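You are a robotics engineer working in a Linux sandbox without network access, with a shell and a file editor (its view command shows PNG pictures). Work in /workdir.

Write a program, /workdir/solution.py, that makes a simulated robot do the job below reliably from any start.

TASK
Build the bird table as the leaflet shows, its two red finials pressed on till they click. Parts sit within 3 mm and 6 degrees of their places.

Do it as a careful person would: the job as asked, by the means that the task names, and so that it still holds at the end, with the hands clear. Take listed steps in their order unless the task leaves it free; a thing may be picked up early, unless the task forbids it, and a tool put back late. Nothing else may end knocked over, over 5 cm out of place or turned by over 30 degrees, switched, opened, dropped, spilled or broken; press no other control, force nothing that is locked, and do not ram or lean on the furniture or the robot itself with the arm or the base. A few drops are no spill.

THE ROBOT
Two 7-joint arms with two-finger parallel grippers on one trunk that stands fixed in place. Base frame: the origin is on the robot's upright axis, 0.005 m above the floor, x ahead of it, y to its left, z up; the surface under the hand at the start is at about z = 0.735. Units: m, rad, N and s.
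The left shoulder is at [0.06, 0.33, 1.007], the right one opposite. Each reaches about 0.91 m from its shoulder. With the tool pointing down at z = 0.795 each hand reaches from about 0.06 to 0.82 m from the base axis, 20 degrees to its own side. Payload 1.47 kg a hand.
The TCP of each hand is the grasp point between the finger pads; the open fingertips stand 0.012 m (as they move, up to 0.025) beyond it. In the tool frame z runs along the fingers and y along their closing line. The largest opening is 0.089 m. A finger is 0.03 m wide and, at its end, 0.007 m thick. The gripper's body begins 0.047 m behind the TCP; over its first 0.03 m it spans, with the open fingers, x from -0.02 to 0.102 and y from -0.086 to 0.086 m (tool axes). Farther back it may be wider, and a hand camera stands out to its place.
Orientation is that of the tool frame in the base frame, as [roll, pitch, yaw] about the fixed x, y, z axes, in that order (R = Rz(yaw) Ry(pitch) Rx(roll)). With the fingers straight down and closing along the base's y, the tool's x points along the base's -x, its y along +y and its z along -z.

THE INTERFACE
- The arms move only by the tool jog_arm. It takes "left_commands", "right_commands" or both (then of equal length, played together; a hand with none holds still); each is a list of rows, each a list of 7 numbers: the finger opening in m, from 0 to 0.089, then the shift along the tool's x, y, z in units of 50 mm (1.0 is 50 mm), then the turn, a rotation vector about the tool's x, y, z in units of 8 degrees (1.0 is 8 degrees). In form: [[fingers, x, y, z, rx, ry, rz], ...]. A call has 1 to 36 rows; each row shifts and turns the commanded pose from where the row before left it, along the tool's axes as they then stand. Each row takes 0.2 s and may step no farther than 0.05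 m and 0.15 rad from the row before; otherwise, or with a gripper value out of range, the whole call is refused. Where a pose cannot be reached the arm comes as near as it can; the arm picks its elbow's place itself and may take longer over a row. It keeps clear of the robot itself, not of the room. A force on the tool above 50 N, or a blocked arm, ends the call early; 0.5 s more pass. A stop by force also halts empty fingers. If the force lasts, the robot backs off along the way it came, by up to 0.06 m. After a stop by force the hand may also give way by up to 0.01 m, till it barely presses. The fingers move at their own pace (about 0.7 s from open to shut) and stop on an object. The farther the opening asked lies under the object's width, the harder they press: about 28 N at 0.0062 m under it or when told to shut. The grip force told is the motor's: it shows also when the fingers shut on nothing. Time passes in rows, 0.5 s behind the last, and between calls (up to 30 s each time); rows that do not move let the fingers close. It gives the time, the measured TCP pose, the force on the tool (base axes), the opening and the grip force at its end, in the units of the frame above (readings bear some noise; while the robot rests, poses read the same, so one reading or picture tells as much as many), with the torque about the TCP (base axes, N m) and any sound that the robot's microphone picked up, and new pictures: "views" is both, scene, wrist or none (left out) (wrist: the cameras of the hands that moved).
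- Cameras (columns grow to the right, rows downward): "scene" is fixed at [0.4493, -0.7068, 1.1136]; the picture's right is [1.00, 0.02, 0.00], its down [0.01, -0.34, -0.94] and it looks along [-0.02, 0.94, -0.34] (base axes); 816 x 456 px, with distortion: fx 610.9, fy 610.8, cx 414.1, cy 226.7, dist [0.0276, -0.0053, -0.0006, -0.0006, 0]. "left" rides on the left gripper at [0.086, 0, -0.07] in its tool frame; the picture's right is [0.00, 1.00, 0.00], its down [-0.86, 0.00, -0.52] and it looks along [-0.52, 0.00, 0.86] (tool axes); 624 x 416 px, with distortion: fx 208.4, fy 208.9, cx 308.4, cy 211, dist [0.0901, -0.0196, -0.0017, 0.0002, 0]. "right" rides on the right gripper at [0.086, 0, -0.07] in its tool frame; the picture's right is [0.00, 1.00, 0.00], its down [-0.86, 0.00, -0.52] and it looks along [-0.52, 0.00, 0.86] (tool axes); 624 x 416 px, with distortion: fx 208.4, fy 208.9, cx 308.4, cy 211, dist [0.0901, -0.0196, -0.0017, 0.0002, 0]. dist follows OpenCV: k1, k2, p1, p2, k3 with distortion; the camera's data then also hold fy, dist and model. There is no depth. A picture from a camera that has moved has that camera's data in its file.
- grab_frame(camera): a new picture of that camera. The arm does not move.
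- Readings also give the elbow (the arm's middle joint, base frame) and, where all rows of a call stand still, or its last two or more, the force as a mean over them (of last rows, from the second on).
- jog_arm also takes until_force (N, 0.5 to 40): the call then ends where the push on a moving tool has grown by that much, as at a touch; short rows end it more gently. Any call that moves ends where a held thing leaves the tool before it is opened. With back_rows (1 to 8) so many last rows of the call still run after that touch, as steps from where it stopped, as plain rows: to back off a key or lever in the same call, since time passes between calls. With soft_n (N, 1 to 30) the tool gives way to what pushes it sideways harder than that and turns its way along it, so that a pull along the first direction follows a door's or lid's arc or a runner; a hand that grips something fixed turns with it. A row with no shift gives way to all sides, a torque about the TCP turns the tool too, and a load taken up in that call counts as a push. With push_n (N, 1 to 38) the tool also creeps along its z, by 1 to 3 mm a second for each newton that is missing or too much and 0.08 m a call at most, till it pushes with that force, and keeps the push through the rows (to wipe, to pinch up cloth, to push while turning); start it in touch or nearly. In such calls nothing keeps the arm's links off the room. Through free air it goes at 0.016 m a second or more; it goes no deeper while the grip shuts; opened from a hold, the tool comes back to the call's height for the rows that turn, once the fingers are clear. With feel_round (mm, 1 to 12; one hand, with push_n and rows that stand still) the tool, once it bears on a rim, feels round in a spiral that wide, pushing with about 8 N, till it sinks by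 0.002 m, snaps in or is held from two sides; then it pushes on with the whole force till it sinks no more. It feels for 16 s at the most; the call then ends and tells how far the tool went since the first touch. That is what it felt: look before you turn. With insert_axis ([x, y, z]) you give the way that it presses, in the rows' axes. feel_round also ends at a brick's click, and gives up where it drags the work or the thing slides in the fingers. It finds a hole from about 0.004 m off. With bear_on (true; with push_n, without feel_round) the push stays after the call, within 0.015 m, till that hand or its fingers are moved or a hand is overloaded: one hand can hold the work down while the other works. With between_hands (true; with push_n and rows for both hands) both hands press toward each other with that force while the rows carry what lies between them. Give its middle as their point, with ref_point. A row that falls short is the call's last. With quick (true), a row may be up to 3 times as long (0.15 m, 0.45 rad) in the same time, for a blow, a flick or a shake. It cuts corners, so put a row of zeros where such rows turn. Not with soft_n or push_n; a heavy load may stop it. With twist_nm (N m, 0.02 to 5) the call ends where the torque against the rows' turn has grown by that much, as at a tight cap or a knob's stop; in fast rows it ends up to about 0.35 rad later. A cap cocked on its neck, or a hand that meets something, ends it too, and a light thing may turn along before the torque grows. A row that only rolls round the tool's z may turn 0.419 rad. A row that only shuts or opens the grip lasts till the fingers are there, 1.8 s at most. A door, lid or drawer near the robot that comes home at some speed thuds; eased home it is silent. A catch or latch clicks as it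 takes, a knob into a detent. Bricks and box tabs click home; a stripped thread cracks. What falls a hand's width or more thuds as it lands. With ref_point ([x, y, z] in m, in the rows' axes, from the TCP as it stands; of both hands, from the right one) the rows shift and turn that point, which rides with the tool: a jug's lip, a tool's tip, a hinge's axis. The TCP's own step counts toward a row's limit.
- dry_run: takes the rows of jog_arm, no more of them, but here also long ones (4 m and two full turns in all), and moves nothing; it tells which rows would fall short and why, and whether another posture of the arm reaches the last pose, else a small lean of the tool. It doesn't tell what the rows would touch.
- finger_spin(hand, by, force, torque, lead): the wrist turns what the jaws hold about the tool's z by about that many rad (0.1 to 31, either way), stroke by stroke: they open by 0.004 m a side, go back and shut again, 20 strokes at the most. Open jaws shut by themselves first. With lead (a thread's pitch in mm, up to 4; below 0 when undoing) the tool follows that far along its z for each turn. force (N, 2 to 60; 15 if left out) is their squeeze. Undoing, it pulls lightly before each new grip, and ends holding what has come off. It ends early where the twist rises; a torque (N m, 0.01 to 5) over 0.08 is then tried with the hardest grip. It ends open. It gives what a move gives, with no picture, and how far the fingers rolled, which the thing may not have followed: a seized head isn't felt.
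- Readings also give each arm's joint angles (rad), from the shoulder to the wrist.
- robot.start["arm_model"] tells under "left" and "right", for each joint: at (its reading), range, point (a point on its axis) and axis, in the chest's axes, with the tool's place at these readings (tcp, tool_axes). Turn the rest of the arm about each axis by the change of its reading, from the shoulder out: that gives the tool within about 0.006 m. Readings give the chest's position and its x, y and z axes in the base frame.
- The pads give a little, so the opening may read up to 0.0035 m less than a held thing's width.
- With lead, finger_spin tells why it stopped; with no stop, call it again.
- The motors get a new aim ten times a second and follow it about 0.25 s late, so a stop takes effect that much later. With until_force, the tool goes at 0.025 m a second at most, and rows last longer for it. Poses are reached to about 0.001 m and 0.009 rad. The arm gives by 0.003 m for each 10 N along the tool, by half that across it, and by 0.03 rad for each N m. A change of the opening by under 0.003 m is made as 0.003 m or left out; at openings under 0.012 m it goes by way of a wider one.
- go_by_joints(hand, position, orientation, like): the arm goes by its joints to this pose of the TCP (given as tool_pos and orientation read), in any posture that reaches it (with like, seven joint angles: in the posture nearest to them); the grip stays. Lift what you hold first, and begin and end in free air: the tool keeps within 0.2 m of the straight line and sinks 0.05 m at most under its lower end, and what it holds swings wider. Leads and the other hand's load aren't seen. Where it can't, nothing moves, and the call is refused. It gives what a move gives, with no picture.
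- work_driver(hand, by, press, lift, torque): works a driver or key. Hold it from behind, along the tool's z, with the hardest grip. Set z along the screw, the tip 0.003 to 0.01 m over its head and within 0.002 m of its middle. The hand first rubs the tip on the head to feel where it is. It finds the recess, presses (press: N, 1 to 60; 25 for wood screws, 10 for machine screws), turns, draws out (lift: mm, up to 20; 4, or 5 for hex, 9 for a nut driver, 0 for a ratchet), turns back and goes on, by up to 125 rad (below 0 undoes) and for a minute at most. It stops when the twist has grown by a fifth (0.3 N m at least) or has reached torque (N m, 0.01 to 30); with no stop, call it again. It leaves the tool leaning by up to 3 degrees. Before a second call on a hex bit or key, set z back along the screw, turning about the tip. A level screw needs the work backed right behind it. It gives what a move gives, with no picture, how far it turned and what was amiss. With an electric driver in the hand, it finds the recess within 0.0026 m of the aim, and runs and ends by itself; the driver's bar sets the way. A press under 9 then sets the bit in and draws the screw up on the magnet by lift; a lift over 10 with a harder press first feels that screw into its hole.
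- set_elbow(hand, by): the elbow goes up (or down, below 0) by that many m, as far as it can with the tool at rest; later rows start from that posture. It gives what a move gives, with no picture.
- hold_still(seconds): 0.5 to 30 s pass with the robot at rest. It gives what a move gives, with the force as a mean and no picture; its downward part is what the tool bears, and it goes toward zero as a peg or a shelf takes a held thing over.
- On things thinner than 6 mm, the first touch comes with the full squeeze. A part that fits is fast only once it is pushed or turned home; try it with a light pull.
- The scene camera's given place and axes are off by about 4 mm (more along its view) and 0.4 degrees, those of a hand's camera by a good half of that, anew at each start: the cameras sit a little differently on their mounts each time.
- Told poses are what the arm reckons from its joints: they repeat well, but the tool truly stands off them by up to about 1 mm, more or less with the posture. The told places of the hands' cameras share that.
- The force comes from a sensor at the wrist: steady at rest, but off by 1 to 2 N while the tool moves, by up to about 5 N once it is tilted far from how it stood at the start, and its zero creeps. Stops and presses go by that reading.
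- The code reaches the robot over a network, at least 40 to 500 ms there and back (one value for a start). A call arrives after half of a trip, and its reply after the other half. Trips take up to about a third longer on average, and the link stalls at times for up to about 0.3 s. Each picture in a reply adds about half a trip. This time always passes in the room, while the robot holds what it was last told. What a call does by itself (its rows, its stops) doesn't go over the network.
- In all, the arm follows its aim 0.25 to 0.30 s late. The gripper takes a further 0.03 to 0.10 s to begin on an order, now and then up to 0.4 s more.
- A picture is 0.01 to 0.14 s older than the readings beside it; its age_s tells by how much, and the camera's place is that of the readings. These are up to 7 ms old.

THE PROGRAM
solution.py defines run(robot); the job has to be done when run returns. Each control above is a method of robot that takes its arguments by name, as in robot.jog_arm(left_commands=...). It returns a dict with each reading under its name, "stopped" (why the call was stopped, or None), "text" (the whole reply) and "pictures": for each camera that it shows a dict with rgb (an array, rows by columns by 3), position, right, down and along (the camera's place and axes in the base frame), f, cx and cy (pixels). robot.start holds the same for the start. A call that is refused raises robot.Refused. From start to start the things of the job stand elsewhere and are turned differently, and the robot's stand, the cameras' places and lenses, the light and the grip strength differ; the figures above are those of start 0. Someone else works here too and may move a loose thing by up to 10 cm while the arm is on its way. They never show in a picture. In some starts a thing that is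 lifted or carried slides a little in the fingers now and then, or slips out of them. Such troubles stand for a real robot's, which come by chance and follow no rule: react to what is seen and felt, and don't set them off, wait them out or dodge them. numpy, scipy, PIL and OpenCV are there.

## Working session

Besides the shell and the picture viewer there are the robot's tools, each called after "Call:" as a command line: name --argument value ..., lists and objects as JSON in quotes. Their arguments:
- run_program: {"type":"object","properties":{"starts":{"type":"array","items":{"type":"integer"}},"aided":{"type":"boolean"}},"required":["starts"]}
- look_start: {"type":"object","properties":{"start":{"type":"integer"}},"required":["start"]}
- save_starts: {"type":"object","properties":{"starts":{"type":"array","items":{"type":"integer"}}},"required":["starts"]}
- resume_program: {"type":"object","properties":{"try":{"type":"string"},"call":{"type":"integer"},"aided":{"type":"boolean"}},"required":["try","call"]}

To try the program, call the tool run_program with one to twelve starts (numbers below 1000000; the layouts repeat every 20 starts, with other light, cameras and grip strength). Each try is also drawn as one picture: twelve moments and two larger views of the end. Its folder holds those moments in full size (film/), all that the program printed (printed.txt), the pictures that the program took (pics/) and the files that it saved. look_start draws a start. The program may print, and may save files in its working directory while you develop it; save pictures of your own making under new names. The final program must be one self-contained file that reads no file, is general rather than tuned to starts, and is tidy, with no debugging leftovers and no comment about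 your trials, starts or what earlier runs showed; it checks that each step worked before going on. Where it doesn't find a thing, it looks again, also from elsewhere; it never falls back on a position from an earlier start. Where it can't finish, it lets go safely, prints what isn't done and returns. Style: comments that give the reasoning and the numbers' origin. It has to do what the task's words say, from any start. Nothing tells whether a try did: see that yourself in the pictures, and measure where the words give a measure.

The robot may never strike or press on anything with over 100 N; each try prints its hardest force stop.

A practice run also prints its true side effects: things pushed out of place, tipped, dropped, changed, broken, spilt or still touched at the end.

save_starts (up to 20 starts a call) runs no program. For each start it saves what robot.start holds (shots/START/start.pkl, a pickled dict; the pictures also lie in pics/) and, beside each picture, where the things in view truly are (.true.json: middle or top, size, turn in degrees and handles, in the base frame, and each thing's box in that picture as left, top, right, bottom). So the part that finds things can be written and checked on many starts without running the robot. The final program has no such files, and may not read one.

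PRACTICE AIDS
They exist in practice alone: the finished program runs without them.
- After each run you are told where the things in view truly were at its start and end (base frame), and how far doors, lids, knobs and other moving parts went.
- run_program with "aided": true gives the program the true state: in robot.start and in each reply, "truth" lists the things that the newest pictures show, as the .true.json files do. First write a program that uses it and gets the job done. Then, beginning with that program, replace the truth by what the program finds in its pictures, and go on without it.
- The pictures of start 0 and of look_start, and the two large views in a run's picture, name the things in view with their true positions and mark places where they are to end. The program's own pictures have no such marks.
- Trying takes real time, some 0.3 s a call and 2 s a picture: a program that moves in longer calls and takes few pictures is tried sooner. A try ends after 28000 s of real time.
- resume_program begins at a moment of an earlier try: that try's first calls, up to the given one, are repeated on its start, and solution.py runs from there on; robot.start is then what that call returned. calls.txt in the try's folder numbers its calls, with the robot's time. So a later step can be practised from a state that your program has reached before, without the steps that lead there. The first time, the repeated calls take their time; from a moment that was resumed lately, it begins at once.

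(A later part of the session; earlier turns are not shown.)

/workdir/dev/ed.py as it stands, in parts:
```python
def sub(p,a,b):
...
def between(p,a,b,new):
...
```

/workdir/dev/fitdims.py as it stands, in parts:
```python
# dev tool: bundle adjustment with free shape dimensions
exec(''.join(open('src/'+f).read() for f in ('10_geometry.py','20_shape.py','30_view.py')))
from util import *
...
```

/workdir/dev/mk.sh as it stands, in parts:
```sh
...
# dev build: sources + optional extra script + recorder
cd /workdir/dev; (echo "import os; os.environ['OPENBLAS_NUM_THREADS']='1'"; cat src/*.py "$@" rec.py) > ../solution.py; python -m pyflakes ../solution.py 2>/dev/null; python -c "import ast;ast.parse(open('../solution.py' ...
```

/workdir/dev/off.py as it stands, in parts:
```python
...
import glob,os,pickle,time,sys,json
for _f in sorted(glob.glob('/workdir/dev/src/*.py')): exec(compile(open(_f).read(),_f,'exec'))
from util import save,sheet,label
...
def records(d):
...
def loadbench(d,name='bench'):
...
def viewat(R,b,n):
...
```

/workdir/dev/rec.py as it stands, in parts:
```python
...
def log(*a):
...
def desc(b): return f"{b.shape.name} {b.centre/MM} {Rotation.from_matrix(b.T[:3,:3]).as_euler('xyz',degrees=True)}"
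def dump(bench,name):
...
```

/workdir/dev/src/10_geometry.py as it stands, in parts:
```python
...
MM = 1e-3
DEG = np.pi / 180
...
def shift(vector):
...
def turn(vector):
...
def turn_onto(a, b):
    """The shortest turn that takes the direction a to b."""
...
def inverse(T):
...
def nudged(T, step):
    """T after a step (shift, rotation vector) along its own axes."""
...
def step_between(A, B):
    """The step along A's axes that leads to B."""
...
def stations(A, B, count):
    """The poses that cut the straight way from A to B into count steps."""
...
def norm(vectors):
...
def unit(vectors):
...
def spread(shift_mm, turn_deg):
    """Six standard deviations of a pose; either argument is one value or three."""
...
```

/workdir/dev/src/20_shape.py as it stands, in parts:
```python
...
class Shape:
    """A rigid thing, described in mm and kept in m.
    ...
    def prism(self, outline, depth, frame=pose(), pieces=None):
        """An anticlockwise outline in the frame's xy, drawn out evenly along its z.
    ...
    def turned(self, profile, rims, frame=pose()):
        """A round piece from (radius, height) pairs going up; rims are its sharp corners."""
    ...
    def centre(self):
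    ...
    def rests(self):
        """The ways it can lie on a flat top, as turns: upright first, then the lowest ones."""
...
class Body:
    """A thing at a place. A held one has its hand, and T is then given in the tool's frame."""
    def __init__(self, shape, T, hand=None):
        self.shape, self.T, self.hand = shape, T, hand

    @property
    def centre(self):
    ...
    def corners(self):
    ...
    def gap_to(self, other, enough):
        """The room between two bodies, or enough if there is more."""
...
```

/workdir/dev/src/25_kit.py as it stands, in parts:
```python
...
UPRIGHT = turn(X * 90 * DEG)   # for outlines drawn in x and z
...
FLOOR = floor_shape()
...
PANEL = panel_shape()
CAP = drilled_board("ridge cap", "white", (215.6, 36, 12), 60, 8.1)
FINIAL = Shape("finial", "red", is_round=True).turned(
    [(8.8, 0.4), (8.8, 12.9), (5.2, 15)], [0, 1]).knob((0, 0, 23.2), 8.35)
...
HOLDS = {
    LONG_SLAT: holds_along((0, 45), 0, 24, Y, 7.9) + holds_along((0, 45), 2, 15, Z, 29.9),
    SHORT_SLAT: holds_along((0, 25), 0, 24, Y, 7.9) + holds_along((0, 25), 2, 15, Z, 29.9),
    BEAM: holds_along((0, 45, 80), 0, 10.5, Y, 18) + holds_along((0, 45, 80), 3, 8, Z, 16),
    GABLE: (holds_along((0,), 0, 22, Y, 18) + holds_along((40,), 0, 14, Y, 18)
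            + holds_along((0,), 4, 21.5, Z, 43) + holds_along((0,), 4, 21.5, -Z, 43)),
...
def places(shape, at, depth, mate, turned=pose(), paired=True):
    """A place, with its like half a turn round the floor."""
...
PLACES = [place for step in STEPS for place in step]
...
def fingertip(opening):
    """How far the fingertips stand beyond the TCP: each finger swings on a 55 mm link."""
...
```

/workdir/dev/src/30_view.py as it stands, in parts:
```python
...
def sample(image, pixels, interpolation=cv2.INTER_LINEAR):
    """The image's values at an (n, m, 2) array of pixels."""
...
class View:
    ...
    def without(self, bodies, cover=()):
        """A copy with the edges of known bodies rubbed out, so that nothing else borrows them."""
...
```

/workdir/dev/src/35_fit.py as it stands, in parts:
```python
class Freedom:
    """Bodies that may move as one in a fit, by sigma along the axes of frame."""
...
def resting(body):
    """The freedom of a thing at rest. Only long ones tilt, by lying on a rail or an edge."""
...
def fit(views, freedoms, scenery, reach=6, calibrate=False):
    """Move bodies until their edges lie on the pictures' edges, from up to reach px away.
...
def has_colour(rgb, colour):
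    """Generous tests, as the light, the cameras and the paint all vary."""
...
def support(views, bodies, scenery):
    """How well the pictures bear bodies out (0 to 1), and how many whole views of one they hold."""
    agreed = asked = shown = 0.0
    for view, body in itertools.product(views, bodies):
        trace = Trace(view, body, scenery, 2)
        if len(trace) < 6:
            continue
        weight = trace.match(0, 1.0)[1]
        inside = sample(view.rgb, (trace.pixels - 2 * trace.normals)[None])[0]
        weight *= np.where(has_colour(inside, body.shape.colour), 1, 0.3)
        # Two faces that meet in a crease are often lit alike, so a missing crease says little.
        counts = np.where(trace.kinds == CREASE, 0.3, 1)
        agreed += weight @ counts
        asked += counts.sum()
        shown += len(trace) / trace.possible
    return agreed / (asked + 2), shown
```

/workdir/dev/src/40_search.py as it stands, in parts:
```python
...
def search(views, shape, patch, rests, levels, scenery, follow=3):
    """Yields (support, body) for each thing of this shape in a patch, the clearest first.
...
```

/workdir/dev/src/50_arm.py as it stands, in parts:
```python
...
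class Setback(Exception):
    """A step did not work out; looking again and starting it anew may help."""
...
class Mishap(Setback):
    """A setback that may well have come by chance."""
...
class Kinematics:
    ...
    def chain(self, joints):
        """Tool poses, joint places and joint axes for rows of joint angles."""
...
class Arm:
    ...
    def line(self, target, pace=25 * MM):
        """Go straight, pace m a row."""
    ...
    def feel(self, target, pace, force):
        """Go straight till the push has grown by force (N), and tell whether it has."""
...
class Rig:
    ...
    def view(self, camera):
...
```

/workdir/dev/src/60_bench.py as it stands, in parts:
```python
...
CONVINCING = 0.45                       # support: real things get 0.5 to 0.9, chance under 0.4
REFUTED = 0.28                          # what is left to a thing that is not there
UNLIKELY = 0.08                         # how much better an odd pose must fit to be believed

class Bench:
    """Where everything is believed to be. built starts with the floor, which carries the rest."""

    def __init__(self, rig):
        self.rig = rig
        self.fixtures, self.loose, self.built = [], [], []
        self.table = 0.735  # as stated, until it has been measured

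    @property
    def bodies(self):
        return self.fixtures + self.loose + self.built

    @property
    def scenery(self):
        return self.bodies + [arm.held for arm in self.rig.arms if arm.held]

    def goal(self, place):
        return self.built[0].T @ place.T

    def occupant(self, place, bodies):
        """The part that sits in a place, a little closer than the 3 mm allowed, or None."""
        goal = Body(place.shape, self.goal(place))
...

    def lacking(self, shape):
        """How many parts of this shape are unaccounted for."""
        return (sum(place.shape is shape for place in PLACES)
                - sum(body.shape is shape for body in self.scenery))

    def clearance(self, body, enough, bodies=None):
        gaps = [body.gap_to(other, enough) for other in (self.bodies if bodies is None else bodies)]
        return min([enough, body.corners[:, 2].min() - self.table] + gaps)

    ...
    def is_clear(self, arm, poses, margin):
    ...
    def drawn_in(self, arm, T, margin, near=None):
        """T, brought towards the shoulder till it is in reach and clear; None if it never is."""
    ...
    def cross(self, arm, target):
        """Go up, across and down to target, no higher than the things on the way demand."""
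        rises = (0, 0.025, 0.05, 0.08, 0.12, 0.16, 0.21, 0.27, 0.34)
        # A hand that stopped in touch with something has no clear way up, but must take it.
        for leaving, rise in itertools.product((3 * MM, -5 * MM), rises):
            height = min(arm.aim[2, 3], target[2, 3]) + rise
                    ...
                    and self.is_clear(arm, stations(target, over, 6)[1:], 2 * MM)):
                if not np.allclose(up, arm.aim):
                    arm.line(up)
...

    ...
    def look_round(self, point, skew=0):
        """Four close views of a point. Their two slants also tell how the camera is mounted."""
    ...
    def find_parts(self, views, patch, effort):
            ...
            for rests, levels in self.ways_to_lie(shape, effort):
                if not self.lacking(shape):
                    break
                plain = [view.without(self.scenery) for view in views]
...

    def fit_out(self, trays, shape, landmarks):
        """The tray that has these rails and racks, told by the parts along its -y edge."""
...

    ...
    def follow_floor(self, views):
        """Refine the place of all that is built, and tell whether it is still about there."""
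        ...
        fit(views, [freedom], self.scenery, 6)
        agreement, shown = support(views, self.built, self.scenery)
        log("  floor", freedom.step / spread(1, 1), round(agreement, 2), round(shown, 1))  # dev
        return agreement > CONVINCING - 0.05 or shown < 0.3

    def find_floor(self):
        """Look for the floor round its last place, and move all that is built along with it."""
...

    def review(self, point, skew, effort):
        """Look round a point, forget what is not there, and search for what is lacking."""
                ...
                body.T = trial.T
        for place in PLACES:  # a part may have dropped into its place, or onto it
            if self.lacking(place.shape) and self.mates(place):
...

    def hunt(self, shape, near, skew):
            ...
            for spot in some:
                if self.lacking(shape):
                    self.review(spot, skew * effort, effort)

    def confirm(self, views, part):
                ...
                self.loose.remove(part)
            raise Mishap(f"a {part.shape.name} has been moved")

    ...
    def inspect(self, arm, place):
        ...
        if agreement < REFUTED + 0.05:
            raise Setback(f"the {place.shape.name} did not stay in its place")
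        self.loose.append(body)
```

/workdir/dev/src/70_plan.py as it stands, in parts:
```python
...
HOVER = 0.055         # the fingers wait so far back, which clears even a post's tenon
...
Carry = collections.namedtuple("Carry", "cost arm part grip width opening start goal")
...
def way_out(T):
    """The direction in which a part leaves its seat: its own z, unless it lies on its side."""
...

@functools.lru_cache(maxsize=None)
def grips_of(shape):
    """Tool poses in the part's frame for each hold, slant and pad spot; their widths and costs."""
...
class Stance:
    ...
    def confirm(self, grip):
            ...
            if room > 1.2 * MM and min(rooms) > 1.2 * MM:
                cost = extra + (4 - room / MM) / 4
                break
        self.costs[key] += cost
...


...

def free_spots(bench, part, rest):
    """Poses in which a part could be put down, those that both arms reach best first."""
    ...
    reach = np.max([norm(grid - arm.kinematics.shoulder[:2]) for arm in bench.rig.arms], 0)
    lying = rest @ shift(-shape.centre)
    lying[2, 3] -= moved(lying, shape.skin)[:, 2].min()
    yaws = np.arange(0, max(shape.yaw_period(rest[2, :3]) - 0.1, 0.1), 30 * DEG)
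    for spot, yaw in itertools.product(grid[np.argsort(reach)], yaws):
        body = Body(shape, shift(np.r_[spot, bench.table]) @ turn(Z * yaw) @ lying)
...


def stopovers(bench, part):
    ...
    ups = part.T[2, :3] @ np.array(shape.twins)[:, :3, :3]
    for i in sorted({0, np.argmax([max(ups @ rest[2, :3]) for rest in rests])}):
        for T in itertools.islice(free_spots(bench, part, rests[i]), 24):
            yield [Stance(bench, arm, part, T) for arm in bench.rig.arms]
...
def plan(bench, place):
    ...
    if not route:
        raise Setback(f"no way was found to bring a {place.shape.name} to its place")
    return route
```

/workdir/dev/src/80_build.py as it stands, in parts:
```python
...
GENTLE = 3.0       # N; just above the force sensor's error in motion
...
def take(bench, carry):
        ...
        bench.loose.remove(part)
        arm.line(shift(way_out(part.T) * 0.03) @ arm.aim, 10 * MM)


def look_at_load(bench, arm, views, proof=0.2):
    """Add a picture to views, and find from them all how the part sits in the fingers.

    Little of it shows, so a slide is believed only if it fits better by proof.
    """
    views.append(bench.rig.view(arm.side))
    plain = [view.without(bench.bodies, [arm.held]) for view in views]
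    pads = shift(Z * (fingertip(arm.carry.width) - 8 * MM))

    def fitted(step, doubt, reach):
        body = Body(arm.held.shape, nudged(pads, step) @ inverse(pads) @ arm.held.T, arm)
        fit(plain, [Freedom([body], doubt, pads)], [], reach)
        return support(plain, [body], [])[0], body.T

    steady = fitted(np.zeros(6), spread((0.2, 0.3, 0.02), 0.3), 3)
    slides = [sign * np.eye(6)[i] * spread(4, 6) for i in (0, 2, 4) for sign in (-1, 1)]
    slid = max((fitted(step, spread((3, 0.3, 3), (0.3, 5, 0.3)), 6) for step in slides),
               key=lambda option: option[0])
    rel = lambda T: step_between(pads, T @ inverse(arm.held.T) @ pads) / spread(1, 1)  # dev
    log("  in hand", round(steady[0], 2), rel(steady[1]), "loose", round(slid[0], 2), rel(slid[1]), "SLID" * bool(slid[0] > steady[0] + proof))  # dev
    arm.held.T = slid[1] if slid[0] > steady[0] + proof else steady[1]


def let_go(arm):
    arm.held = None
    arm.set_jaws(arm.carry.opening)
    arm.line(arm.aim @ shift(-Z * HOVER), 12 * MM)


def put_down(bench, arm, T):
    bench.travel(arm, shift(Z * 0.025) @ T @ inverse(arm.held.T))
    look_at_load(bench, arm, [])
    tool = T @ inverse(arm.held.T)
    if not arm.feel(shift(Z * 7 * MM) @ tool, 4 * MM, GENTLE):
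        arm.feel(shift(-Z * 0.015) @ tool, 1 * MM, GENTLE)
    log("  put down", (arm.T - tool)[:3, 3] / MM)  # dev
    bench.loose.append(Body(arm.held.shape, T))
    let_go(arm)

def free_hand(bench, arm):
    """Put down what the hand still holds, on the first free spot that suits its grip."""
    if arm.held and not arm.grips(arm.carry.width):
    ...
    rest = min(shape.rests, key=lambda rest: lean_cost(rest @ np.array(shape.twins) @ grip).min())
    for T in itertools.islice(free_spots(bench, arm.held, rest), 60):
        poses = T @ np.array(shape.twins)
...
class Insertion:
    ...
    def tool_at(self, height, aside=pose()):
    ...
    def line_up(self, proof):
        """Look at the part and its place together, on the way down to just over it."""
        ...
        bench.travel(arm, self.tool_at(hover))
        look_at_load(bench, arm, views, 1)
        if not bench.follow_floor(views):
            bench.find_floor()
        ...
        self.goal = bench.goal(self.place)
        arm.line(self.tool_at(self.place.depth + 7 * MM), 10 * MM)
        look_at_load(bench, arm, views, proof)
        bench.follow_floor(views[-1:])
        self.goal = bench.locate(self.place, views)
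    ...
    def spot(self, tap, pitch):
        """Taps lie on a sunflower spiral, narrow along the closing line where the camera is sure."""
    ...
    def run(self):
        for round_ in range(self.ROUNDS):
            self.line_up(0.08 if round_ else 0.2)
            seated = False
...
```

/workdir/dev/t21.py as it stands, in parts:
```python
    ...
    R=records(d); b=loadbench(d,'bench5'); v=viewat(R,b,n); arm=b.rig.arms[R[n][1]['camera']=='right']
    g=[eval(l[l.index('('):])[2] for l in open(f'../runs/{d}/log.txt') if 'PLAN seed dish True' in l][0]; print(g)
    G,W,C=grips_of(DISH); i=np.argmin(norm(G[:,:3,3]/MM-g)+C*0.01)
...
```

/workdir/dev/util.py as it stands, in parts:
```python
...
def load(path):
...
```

```bash
cd /workdir/dev && cat > /tmp/e4.py <<'E'
import sys; sys.path.insert(0,'/workdir/dev')
from ed import *
# housing
between('25_kit.py','''@functools.lru_cache(maxsize=None)
def gripper_shape''',None,'''def housing_shape():
    shape = Shape("gripper", "black")
    shape.prism([(-40, -150), (40, -150), (21, -47), (-21, -47)], 104, UPRIGHT)    # motor case
    shape.prism([(-56, -115), (-28, -115), (-28, -74), (-56, -74)], 36, UPRIGHT)   # plug
    shape.turned([(125, -310), (125, -195), (50, -194), (50, -150)], [])           # wrist
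    return shape.prism([(34, -125), (88, -98), (105, -79), (92, -62), (72, -72), (34, -110)],
                       32, UPRIGHT)                                                # camera


@functools.lru_cache(maxsize=None)
def gripper_shape(opening_mm):
    shape = housing_shape()
    pad, tip = opening_mm / 2, fingertip(opening_mm * MM) / MM
    for frame in (turn(Z * 90 * DEG) @ UPRIGHT, turn(Z * -90 * DEG) @ UPRIGHT):
        for outline, width in [([(0, -41), (7, -41), (7, 0), (0, 0)], 30),         # pad
                               ([(7, -41), (13, -41), (13, -8), (7, -8)], 15),     # its backing
                               ([(0, -60), (30, -78), (42, -72), (17, -36), (0, -36)], 28)]:
            shape.prism(np.add(outline, (pad, tip)), width, frame)
    return shape


HOUSING = housing_shape()


''')
sub('70_plan.py','''@functools.lru_cache(maxsize=None)
def grips_of''','''def berth_cost(bench, tool):
    """The housing's shape is only roughly known, so it gives the bird table a wide berth."""
    housings = [Body(HOUSING, shift(Z * rise) @ tool @ shift(-Z * back))
                for rise in (0, 0.04) for back in (0, HOVER)]
    room = min(housing.gap_to(body, 22 * MM) for housing in housings for body in bench.built)
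    return (22 - room / MM) / 4 if room > 8 * MM else np.inf


@functools.lru_cache(maxsize=None)
def grips_of''')
sub('70_plan.py','''                cost = extra + (4 - room / MM) / 4
''','''                cost = extra + (4 - room / MM) / 4 + berth_cost(self.bench, tool)
''')
between('70_plan.py','''def free_spots(bench, part, rest):''','''    lying = rest @ shift(-shape.centre)
    lying[2, 3] -=''','''def free_spots(bench, part, rest, near):
    """Poses in which a part could be put down: near some points, but away from the bird table."""
    shape = part.shape
    others = [body for body in bench.bodies if body is not part]
    # The table's own edges are not known, but it does extend between the things on it.
    walls = ConvexHull(np.vstack([body.corners[:, :2] for body in bench.fixtures])).equations
    grid = np.mgrid[0.36:0.75:0.03, -0.3:0.6:0.03].reshape(2, -1).T
    costs = np.max([norm(grid - point[:2]) for point in near], 0)
    height = max(body.corners[:, 2].max() for body in bench.built) - bench.table
    costs += 2 * np.maximum(FLOOR.radius + 0.6 * height - norm(grid - bench.built[0].centre[:2]), 0)
''')
sub('70_plan.py','grid[np.argsort(reach)]','grid[np.argsort(costs)]')
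sub('70_plan.py','''    for i in sorted({0, np.argmax([max(ups @ rest[2, :3]) for rest in rests])}):
        for T in itertools.islice(free_spots(bench, part, rests[i]), 24):''','''    shoulders = [arm.kinematics.shoulder for arm in bench.rig.arms]
    for i in sorted({0, np.argmax([max(ups @ rest[2, :3]) for rest in rests])}):
        for T in itertools.islice(free_spots(bench, part, rests[i], shoulders), 24):''')
sub('70_plan.py','no way was found to bring a {place','no way was found to bring the {place')
sub('80_build.py','free_spots(bench, arm.held, rest), 60)','free_spots(bench, arm.held, rest, [arm.T[:3, 3]]), 60)')
sub('80_build.py','on the first free spot that','on the nearest free spot that')
# cross
between('60_bench.py','''        # A hand that stopped in touch with something''','''                if not np.allclose(up, arm.aim):''','''        # Room wanted on the way up, across and down; a hand that is in touch has to do without.
        margins = np.array([(6, 28, 6), (3, 17, 2), (-5, 17, 2)]) * MM
        for (leaving, passing, arriving), rise in itertools.product(margins, rises):
            height = min(arm.aim[2, 3], target[2, 3]) + rise
            ends = [self.drawn_in(arm, shift(Z * max(height - T[2, 3], 0)) @ T, passing + MM, near)
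                    for T, near in ((arm.aim, arm.joints), (target, None))]
            if not all(ends):
                continue
            (up, first), (over, last) = ends
            arc = arm.kinematics.chain(np.linspace(first, last, 30))[0]
            chord = arc.copy()  # the robot only promises to keep near this line
            chord[:, :3, 3] = np.linspace(up[:3, 3], over[:3, 3], len(arc))
            if (self.is_clear(arm, stations(arm.aim, up, 8)[1:], leaving)
                    and self.is_clear(arm, stations(target, over, 8)[1:], arriving)
                    and self.is_clear(arm, arc, passing) and self.is_clear(arm, chord, 5 * MM)):
''')
# missing built parts, doubts
sub('60_bench.py','''REFUTED = 0.28                          # what is left to a thing that is not there
''','''SURE = 0.55                             # with less, a find stands only till a better one turns up
REFUTED = 0.28                          # what is left to a thing that is not quite there
GONE = 0.14                             # less than even a post seen end-on in the shade gets
''')
sub('20_shape.py','''        self.shape, self.T, self.hand = shape, T, hand
''','''        self.shape, self.T, self.hand = shape, T, hand
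        self.belief = 1.0  # a stray part has the support with which it was found
''')
between('60_bench.py','''    def lacking(self, shape):''','''    def clearance(''','''    def lacking(self, shape, belief=0):
        """How many parts of this shape are unaccounted for, or not believed in so much."""
        return (sum(place.shape is shape for place in PLACES)
                - sum(body.shape is shape and body.belief >= belief for body in self.scenery))

''')
sub('60_bench.py','''    def goal(self, place):''','''    @property
    def well_lit(self):
        """The built parts, save those in the roof's shade."""
        return [body for body in self.built if body.shape in (PANEL, CAP, FINIAL)] or self.built

    def goal(self, place):''')
between('60_bench.py','''                if not self.lacking(shape):
                    break''','''    def fit_out(''','''                if not self.lacking(shape, SURE):
                    break
                plain = [view.without(self.scenery) for view in views]
                found = search(plain, shape, patch, rests, levels, self.bodies)
                for agreement, body in itertools.islice(found, self.lacking(shape, SURE)):
                    log("found", effort, round(agreement, 2), desc(body))  # dev
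                    if agreement > CONVINCING - 0.05:  # some of its own edges are rubbed out too
                        body.belief = agreement if effort else 1.0
                        self.loose.append(body)
                    if self.lacking(shape) < 0:
                        rivals = [other for other in self.loose if other.shape is shape]
                        self.loose.remove(min(rivals, key=lambda other: other.belief))

''')
sub('60_bench.py','''        agreement, shown = support(views, self.built, self.scenery)
''','''        agreement, shown = support(views, self.well_lit, self.scenery)
''')
between('60_bench.py','''    def review(self, point, skew, effort):''','''        for place in PLACES:  # a part may''','''    def knocked_off(self, views):
        """The built parts that are plainly not in their places."""
        seen = {body: support(views, [body], self.scenery) for body in self.well_lit}
        return [body for body, (agreement, shown) in seen.items()
                if agreement < GONE and shown > 1.5 and body.shape is not FLOOR]

    def review(self, spot, skew, effort):
        """Look round a spot, forget what is not there, and search for what is lacking."""
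        point = np.r_[spot[:2], self.table + 0.02]
        views = self.look_round(point, skew)
        if not self.follow_floor(views):
            self.find_floor()
        for body in self.knocked_off(views):
            log("GONE", desc(body))  # dev
            self.built.remove(body)
        for body in list(self.loose):
            trial, others = Body(body.shape, body.T), [b for b in self.scenery if b is not body]
            fit(views, [resting(trial)], others, 4)
            agreement, shown = support(views, [trial], others)
            if shown > 1.2 and agreement < 0.5: log("  review", round(agreement, 2), round(shown, 1), desc(body))  # dev
            if shown > 1.2 and agreement < CONVINCING - 0.05:
                self.loose.remove(body)
            elif shown > 1.2:
                body.T, body.belief = trial.T, max(body.belief, agreement)
''')
sub('60_bench.py','''                if self.lacking(shape):
                    self.review(spot, skew * effort, effort)''','''                if self.lacking(shape, SURE if effort == 1 else 0):
                    self.review(spot, skew * effort, effort)''')
sub('60_bench.py','''            raise Setback(f"the {place.shape.name} did not stay in its place")
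        self.loose.append(body)
''','''            raise Setback(f"the {place.shape.name} did not stay in its place")
        self.loose.append(body)
        for other in self.knocked_off(views):
            raise Mishap(f"the {other.shape.name} is no longer in its place")
''')
sub('60_bench.py','''Mishap(f"a {part.shape.name} has been moved")''','''Mishap(f"the {part.shape.name} has been moved")''')
# in hand
sub('35_fit.py','''        inside = sample(view.rgb, (trace.pixels - 2 * trace.normals)[None])[0]
        weight *= np.where(has_colour(inside, body.shape.colour), 1, 0.3)
''','''        if not body.hand:  # from so close, a glossy rim shows the colours that it mirrors
            inside = sample(view.rgb, (trace.pixels - 2 * trace.normals)[None])[0]
            weight *= np.where(has_colour(inside, body.shape.colour), 1, 0.3)
''')
between('80_build.py','''def look_at_load(''','''def let_go(''','''def look_at_load(bench, arm, views, proof=0.2):
    """Add a picture to views, and find from them all how the part sits in the fingers.

    Little of it shows, so a slide is believed only if it fits better by proof,
    and by more if it is neither up, down nor a turn between the pads.
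    """
    views.append(bench.rig.view(arm.side))
    plain = [view.without(bench.bodies, [arm.held]) for view in views]
    down = unit(-arm.T[2, :3] * (1, 0, 1))
    pads = shift(Z * (fingertip(arm.carry.width) - 8 * MM)) @ turn_onto(Z, down)
    note(held=(arm.held.shape.name, arm.held.T, arm.carry.width, len(views), len(bench.built)))  # dev

    def fitted(step, doubt, reach):
        body = Body(arm.held.shape, nudged(pads, step) @ inverse(pads) @ arm.held.T, arm)
        fit(plain, [Freedom([body], doubt, pads)], [], reach)
        sideways = step_between(pads, body.T @ inverse(arm.held.T) @ pads)[0]
        return support(plain, [body], [])[0] - 0.02 * abs(sideways) / MM, body.T

    steady = fitted(np.zeros(6), spread((0.2, 0.3, 0.02), 0.3), 3)
    slides = [(-3, 0), (3, 0), (0, -5), (0, 5)]
    if steady[0] < CONVINCING:
        slides += [(drop, 0) for drop in range(6, 34, 3)]
        slides += [(drop, side * angle) for drop in (0, 4) for side in (-1, 1) for angle in (9, 16, 24)]
    slid = max((fitted(spread(Z * drop, Y * angle), spread((1, 0.3, 3), (0.3, 5, 0.3)), 6)
                for drop, angle in slides), key=lambda option: option[0])
    rel = lambda T: step_between(pads, T @ inverse(arm.held.T) @ pads) / spread(1, 1)  # dev
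    log("  in hand", round(steady[0], 2), rel(steady[1]), "loose", round(slid[0], 2), rel(slid[1]), "SLID" * bool(slid[0] > steady[0] + proof))  # dev
    arm.held.T = slid[1] if slid[0] > steady[0] + proof else steady[1]


def check_load(bench, arm, views, proof=0.2):
    """Look at the held part; if it has slid far, it has to be put down and taken anew."""
    look_at_load(bench, arm, views, proof)
    if np.any(np.abs(step_between(arm.carry.grip, inverse(arm.held.T))) > spread(8, 12)):
        raise Mishap(f"the {arm.held.shape.name} has slid in the fingers")


''')
sub('80_build.py','''        arm.line(shift(way_out(part.T) * 0.03) @ arm.aim, 10 * MM)
''','''        arm.line(shift(way_out(part.T) * 0.03) @ arm.aim, 10 * MM)
    check_load(bench, arm, [])
''')
sub('80_build.py','''        look_at_load(bench, arm, views, 1)
''','''        check_load(bench, arm, views)
''')
sub('80_build.py','''        arm.line(self.tool_at(self.place.depth + 7 * MM), 10 * MM)
        look_at_load(bench, arm, views, proof)
''','''        if arm.feel(self.tool_at(self.place.depth + 7 * MM), 5 * MM, GENTLE):
            arm.line(self.tool_at(hover))
            raise Mishap(f"the {self.place.shape.name} met something over its place")
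        check_load(bench, arm, views, proof)
''')
sub('80_build.py','self.line_up(0.08 if round_ else 0.2)','self.line_up(0.08 if round_ else 0.16)')
E
python /tmp/e4.py; cat >> rec.py <<'E'
def note(**k):
    with open('notes.pkl','ab') as f: _pk.dump((_REC.n,k),f)
E
echo "def note(**k): pass" >> off.py; ./mk.sh; cat > t23.py <<'E'
# replay in-hand looks with the current look_at_load; grips recovered from PLAN lines
import os; os.environ['OPENBLAS_NUM_THREADS']='1'
import off
from off import *
import re
S={s.name:s for s in HOLDS}
for d in sys.argv[1:]:
    R=records(d); nb=0; cur=None; b=loadbench(d); t0=time.time()
    for l in open(f'../runs/{d}/log.txt'):
        if not l.startswith('['): continue
        n=int(l[1:l.index(']')])
        if n>600: break
        if 'PLAN' in l:
            shape=S[re.search(r'PLAN (.*) (True|False)',l)[1]]; g=eval(l[l.rindex('('):]); cur=None; views=[]
        if 'in hand' in l:
            v=viewat(R,b,n); arm=b.rig.arms[g[0]=='right']
            while os.path.exists(f'../runs/{d}/bench{nb+1}.pkl') and pickle.load(open(f'../runs/{d}/bench{nb+1}.pkl','rb'))['n']<n: nb+=1
            if nb:
                D=pickle.load(open(f'../runs/{d}/bench{nb}.pkl','rb')); SS={s.name:s for s in [*HOLDS,FLOOR]}
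                b.built=[Body(SS[a],T) for a,T in D['built']]; b.loose=[Body(SS[a],T) for a,T in D['loose'] if a!=shape.name]
            if cur is None:
                G,W,C=grips_of(shape); I=np.nonzero(np.abs(G[:,:3,3]/MM-g[2]).max(1)<0.51)[0]
                i=max(I,key=lambda i:support([v],[Body(shape,inverse(G[i]),arm)],[])[0]-0.1*C[i]+0.3*abs((arm.T@inverse(G[i]))[2,2]))
                arm.held=cur=Body(shape,inverse(G[i]),arm); arm.carry=Carry(0,arm,None,G[i],W[i],0,0,0)
            b.rig.view=lambda c:v; L=[]; off.log=lambda *a:L.append(a)
            look_at_load(b,arm,views,0.16 if views else 0.2); del b.rig.view
            a=L[-1]
            if a[4]>a[1]+0.12 or a[1]<0.4: print(d[-2:],n,shape.name,len(views),a[1],a[4],a[5][[0,2,4]],a[6],flush=True)
    print(round(time.time()-t0),'s')
E
(python t23.py 018_start77 018_start78 018_start79 > ../tmp/o1.txt 2>&1 &  python t23.py 018_start84 018_start85 018_start80 > ../tmp/o2.txt 2>&1; wait); cat ../tmp/o1.txt ../tmp/o2.txt
```

```text
77 259 post 2 0.39 0.4 [-0.07 -0.11 -0.03] 
77 383 gable 1 0.17 0.79 [-0.86 31.42 -0.36] SLID
4 s
78 370 gable 1 0.31 0.63 [ 0.33  4.36 -0.6 ] SLID
78 393 gable 1 0.54 0.71 [-0.19 -1.54 -0.13] 
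78 486 ridge cap 1 0.7 0.87 [-0.32  2.11 -0.03] 
78 488 ridge cap 2 0.71 0.88 [-0.66  2.02 -0.86] SLID
78 545 finial 1 0.23 0.57 [ 0.8  -0.38 -4.73] SLID
6 s
79 174 seed dish 1 0.44 0.57 [-1.88  2.02 -4.88] 
79 197 seed dish 1 0.29 0.37 [ 0.95 -5.34 -2.54] 
79 199 seed dish 2 0.3 0.42 [-2.11 -1.3  -1.11] 
79 542 finial 1 0.27 0.48 [ 0.13 -0.07 -6.04] SLID
6 s
84 44 short slat 1 0.54 0.68 [-1.01 -0.96  0.27] 
84 72 short slat 1 0.48 0.7 [ 0.17  3.28 -1.19] SLID
84 224 post 1 0.39 0.38 [-0.53  0.32 -3.24] 
84 226 post 2 0.37 0.41 [-0.49  0.09 -3.15] 
84 483 ridge cap 1 0.53 0.67 [-0.8  -1.27  0.88] 
84 590 finial 1 0.38 0.47 [-0.03 -1.57 -2.22] 
7 s
6 s
80 178 seed dish 1 0.32 0.61 [ 2.5  -1.61 -0.98] SLID
80 496 ridge cap 1 0.42 0.93 [ 0.03  2.7  -0.03] SLID
80 521 finial 1 0.44 0.68 [-0.21 -2.33 -1.02] SLID
80 554 finial 1 0.38 0.55 [ 0.04 -0.61  0.1 ] 
6 s
```

```bash
cd /workdir && ls dev dev/src && wc -l dev/src/*.py && cat dev/mk.sh && ls runs | tail -20
```

```text
dev:
aim.py
base0.py
cr.py
dims.py
ed.py
ev.sh
ex1.py
ex2.py
ex3.py
ex4.py
ex5.py
exB.py
exC.py
expA.py
fd1.py
fd2.py
fitdims.py
kin0.py
lg.sh
mk.sh
off.py
pics.py
rec.py
src
src_v1
t1.py
t10.py
t11.py
t12.py
t13.py
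t14.py
t15.py
t16.py
t17.py
t18.py
t19.py
t2.py
t20.py
t21.py
t22.py
t23.py
t3.py
t4.py
t5.py
t6.py
t7.py
t8.py
t9.py
txt.py
util.py

dev/src:
10_geometry.py
20_shape.py
25_kit.py
30_view.py
35_fit.py
40_search.py
50_arm.py
60_bench.py
70_plan.py
80_build.py
    89 dev/src/10_geometry.py
   276 dev/src/20_shape.py
   197 dev/src/25_kit.py
   158 dev/src/30_view.py
    97 dev/src/35_fit.py
   151 dev/src/40_search.py
   216 dev/src/50_arm.py
   346 dev/src/60_bench.py
   265 dev/src/70_plan.py
   400 dev/src/80_build.py
  2195 total
#!/bin/bash
# dev build: sources + optional extra script + recorder
cd /workdir/dev; (echo "import os; os.environ['OPENBLAS_NUM_THREADS']='1'"; cat src/*.py "$@" rec.py) > ../solution.py; python -m pyflakes ../solution.py 2>/dev/null; python -c "import ast;ast.parse(open('../solution.py').read())"
017_start62
017_start64
017_start67
017_start70
017_start72
017_start73
017_start74
017_start76
018_start75
018_start77
018_start78
018_start79
018_start80
018_start81
018_start82
018_start83
018_start84
018_start85
018_start86
018_start87
```

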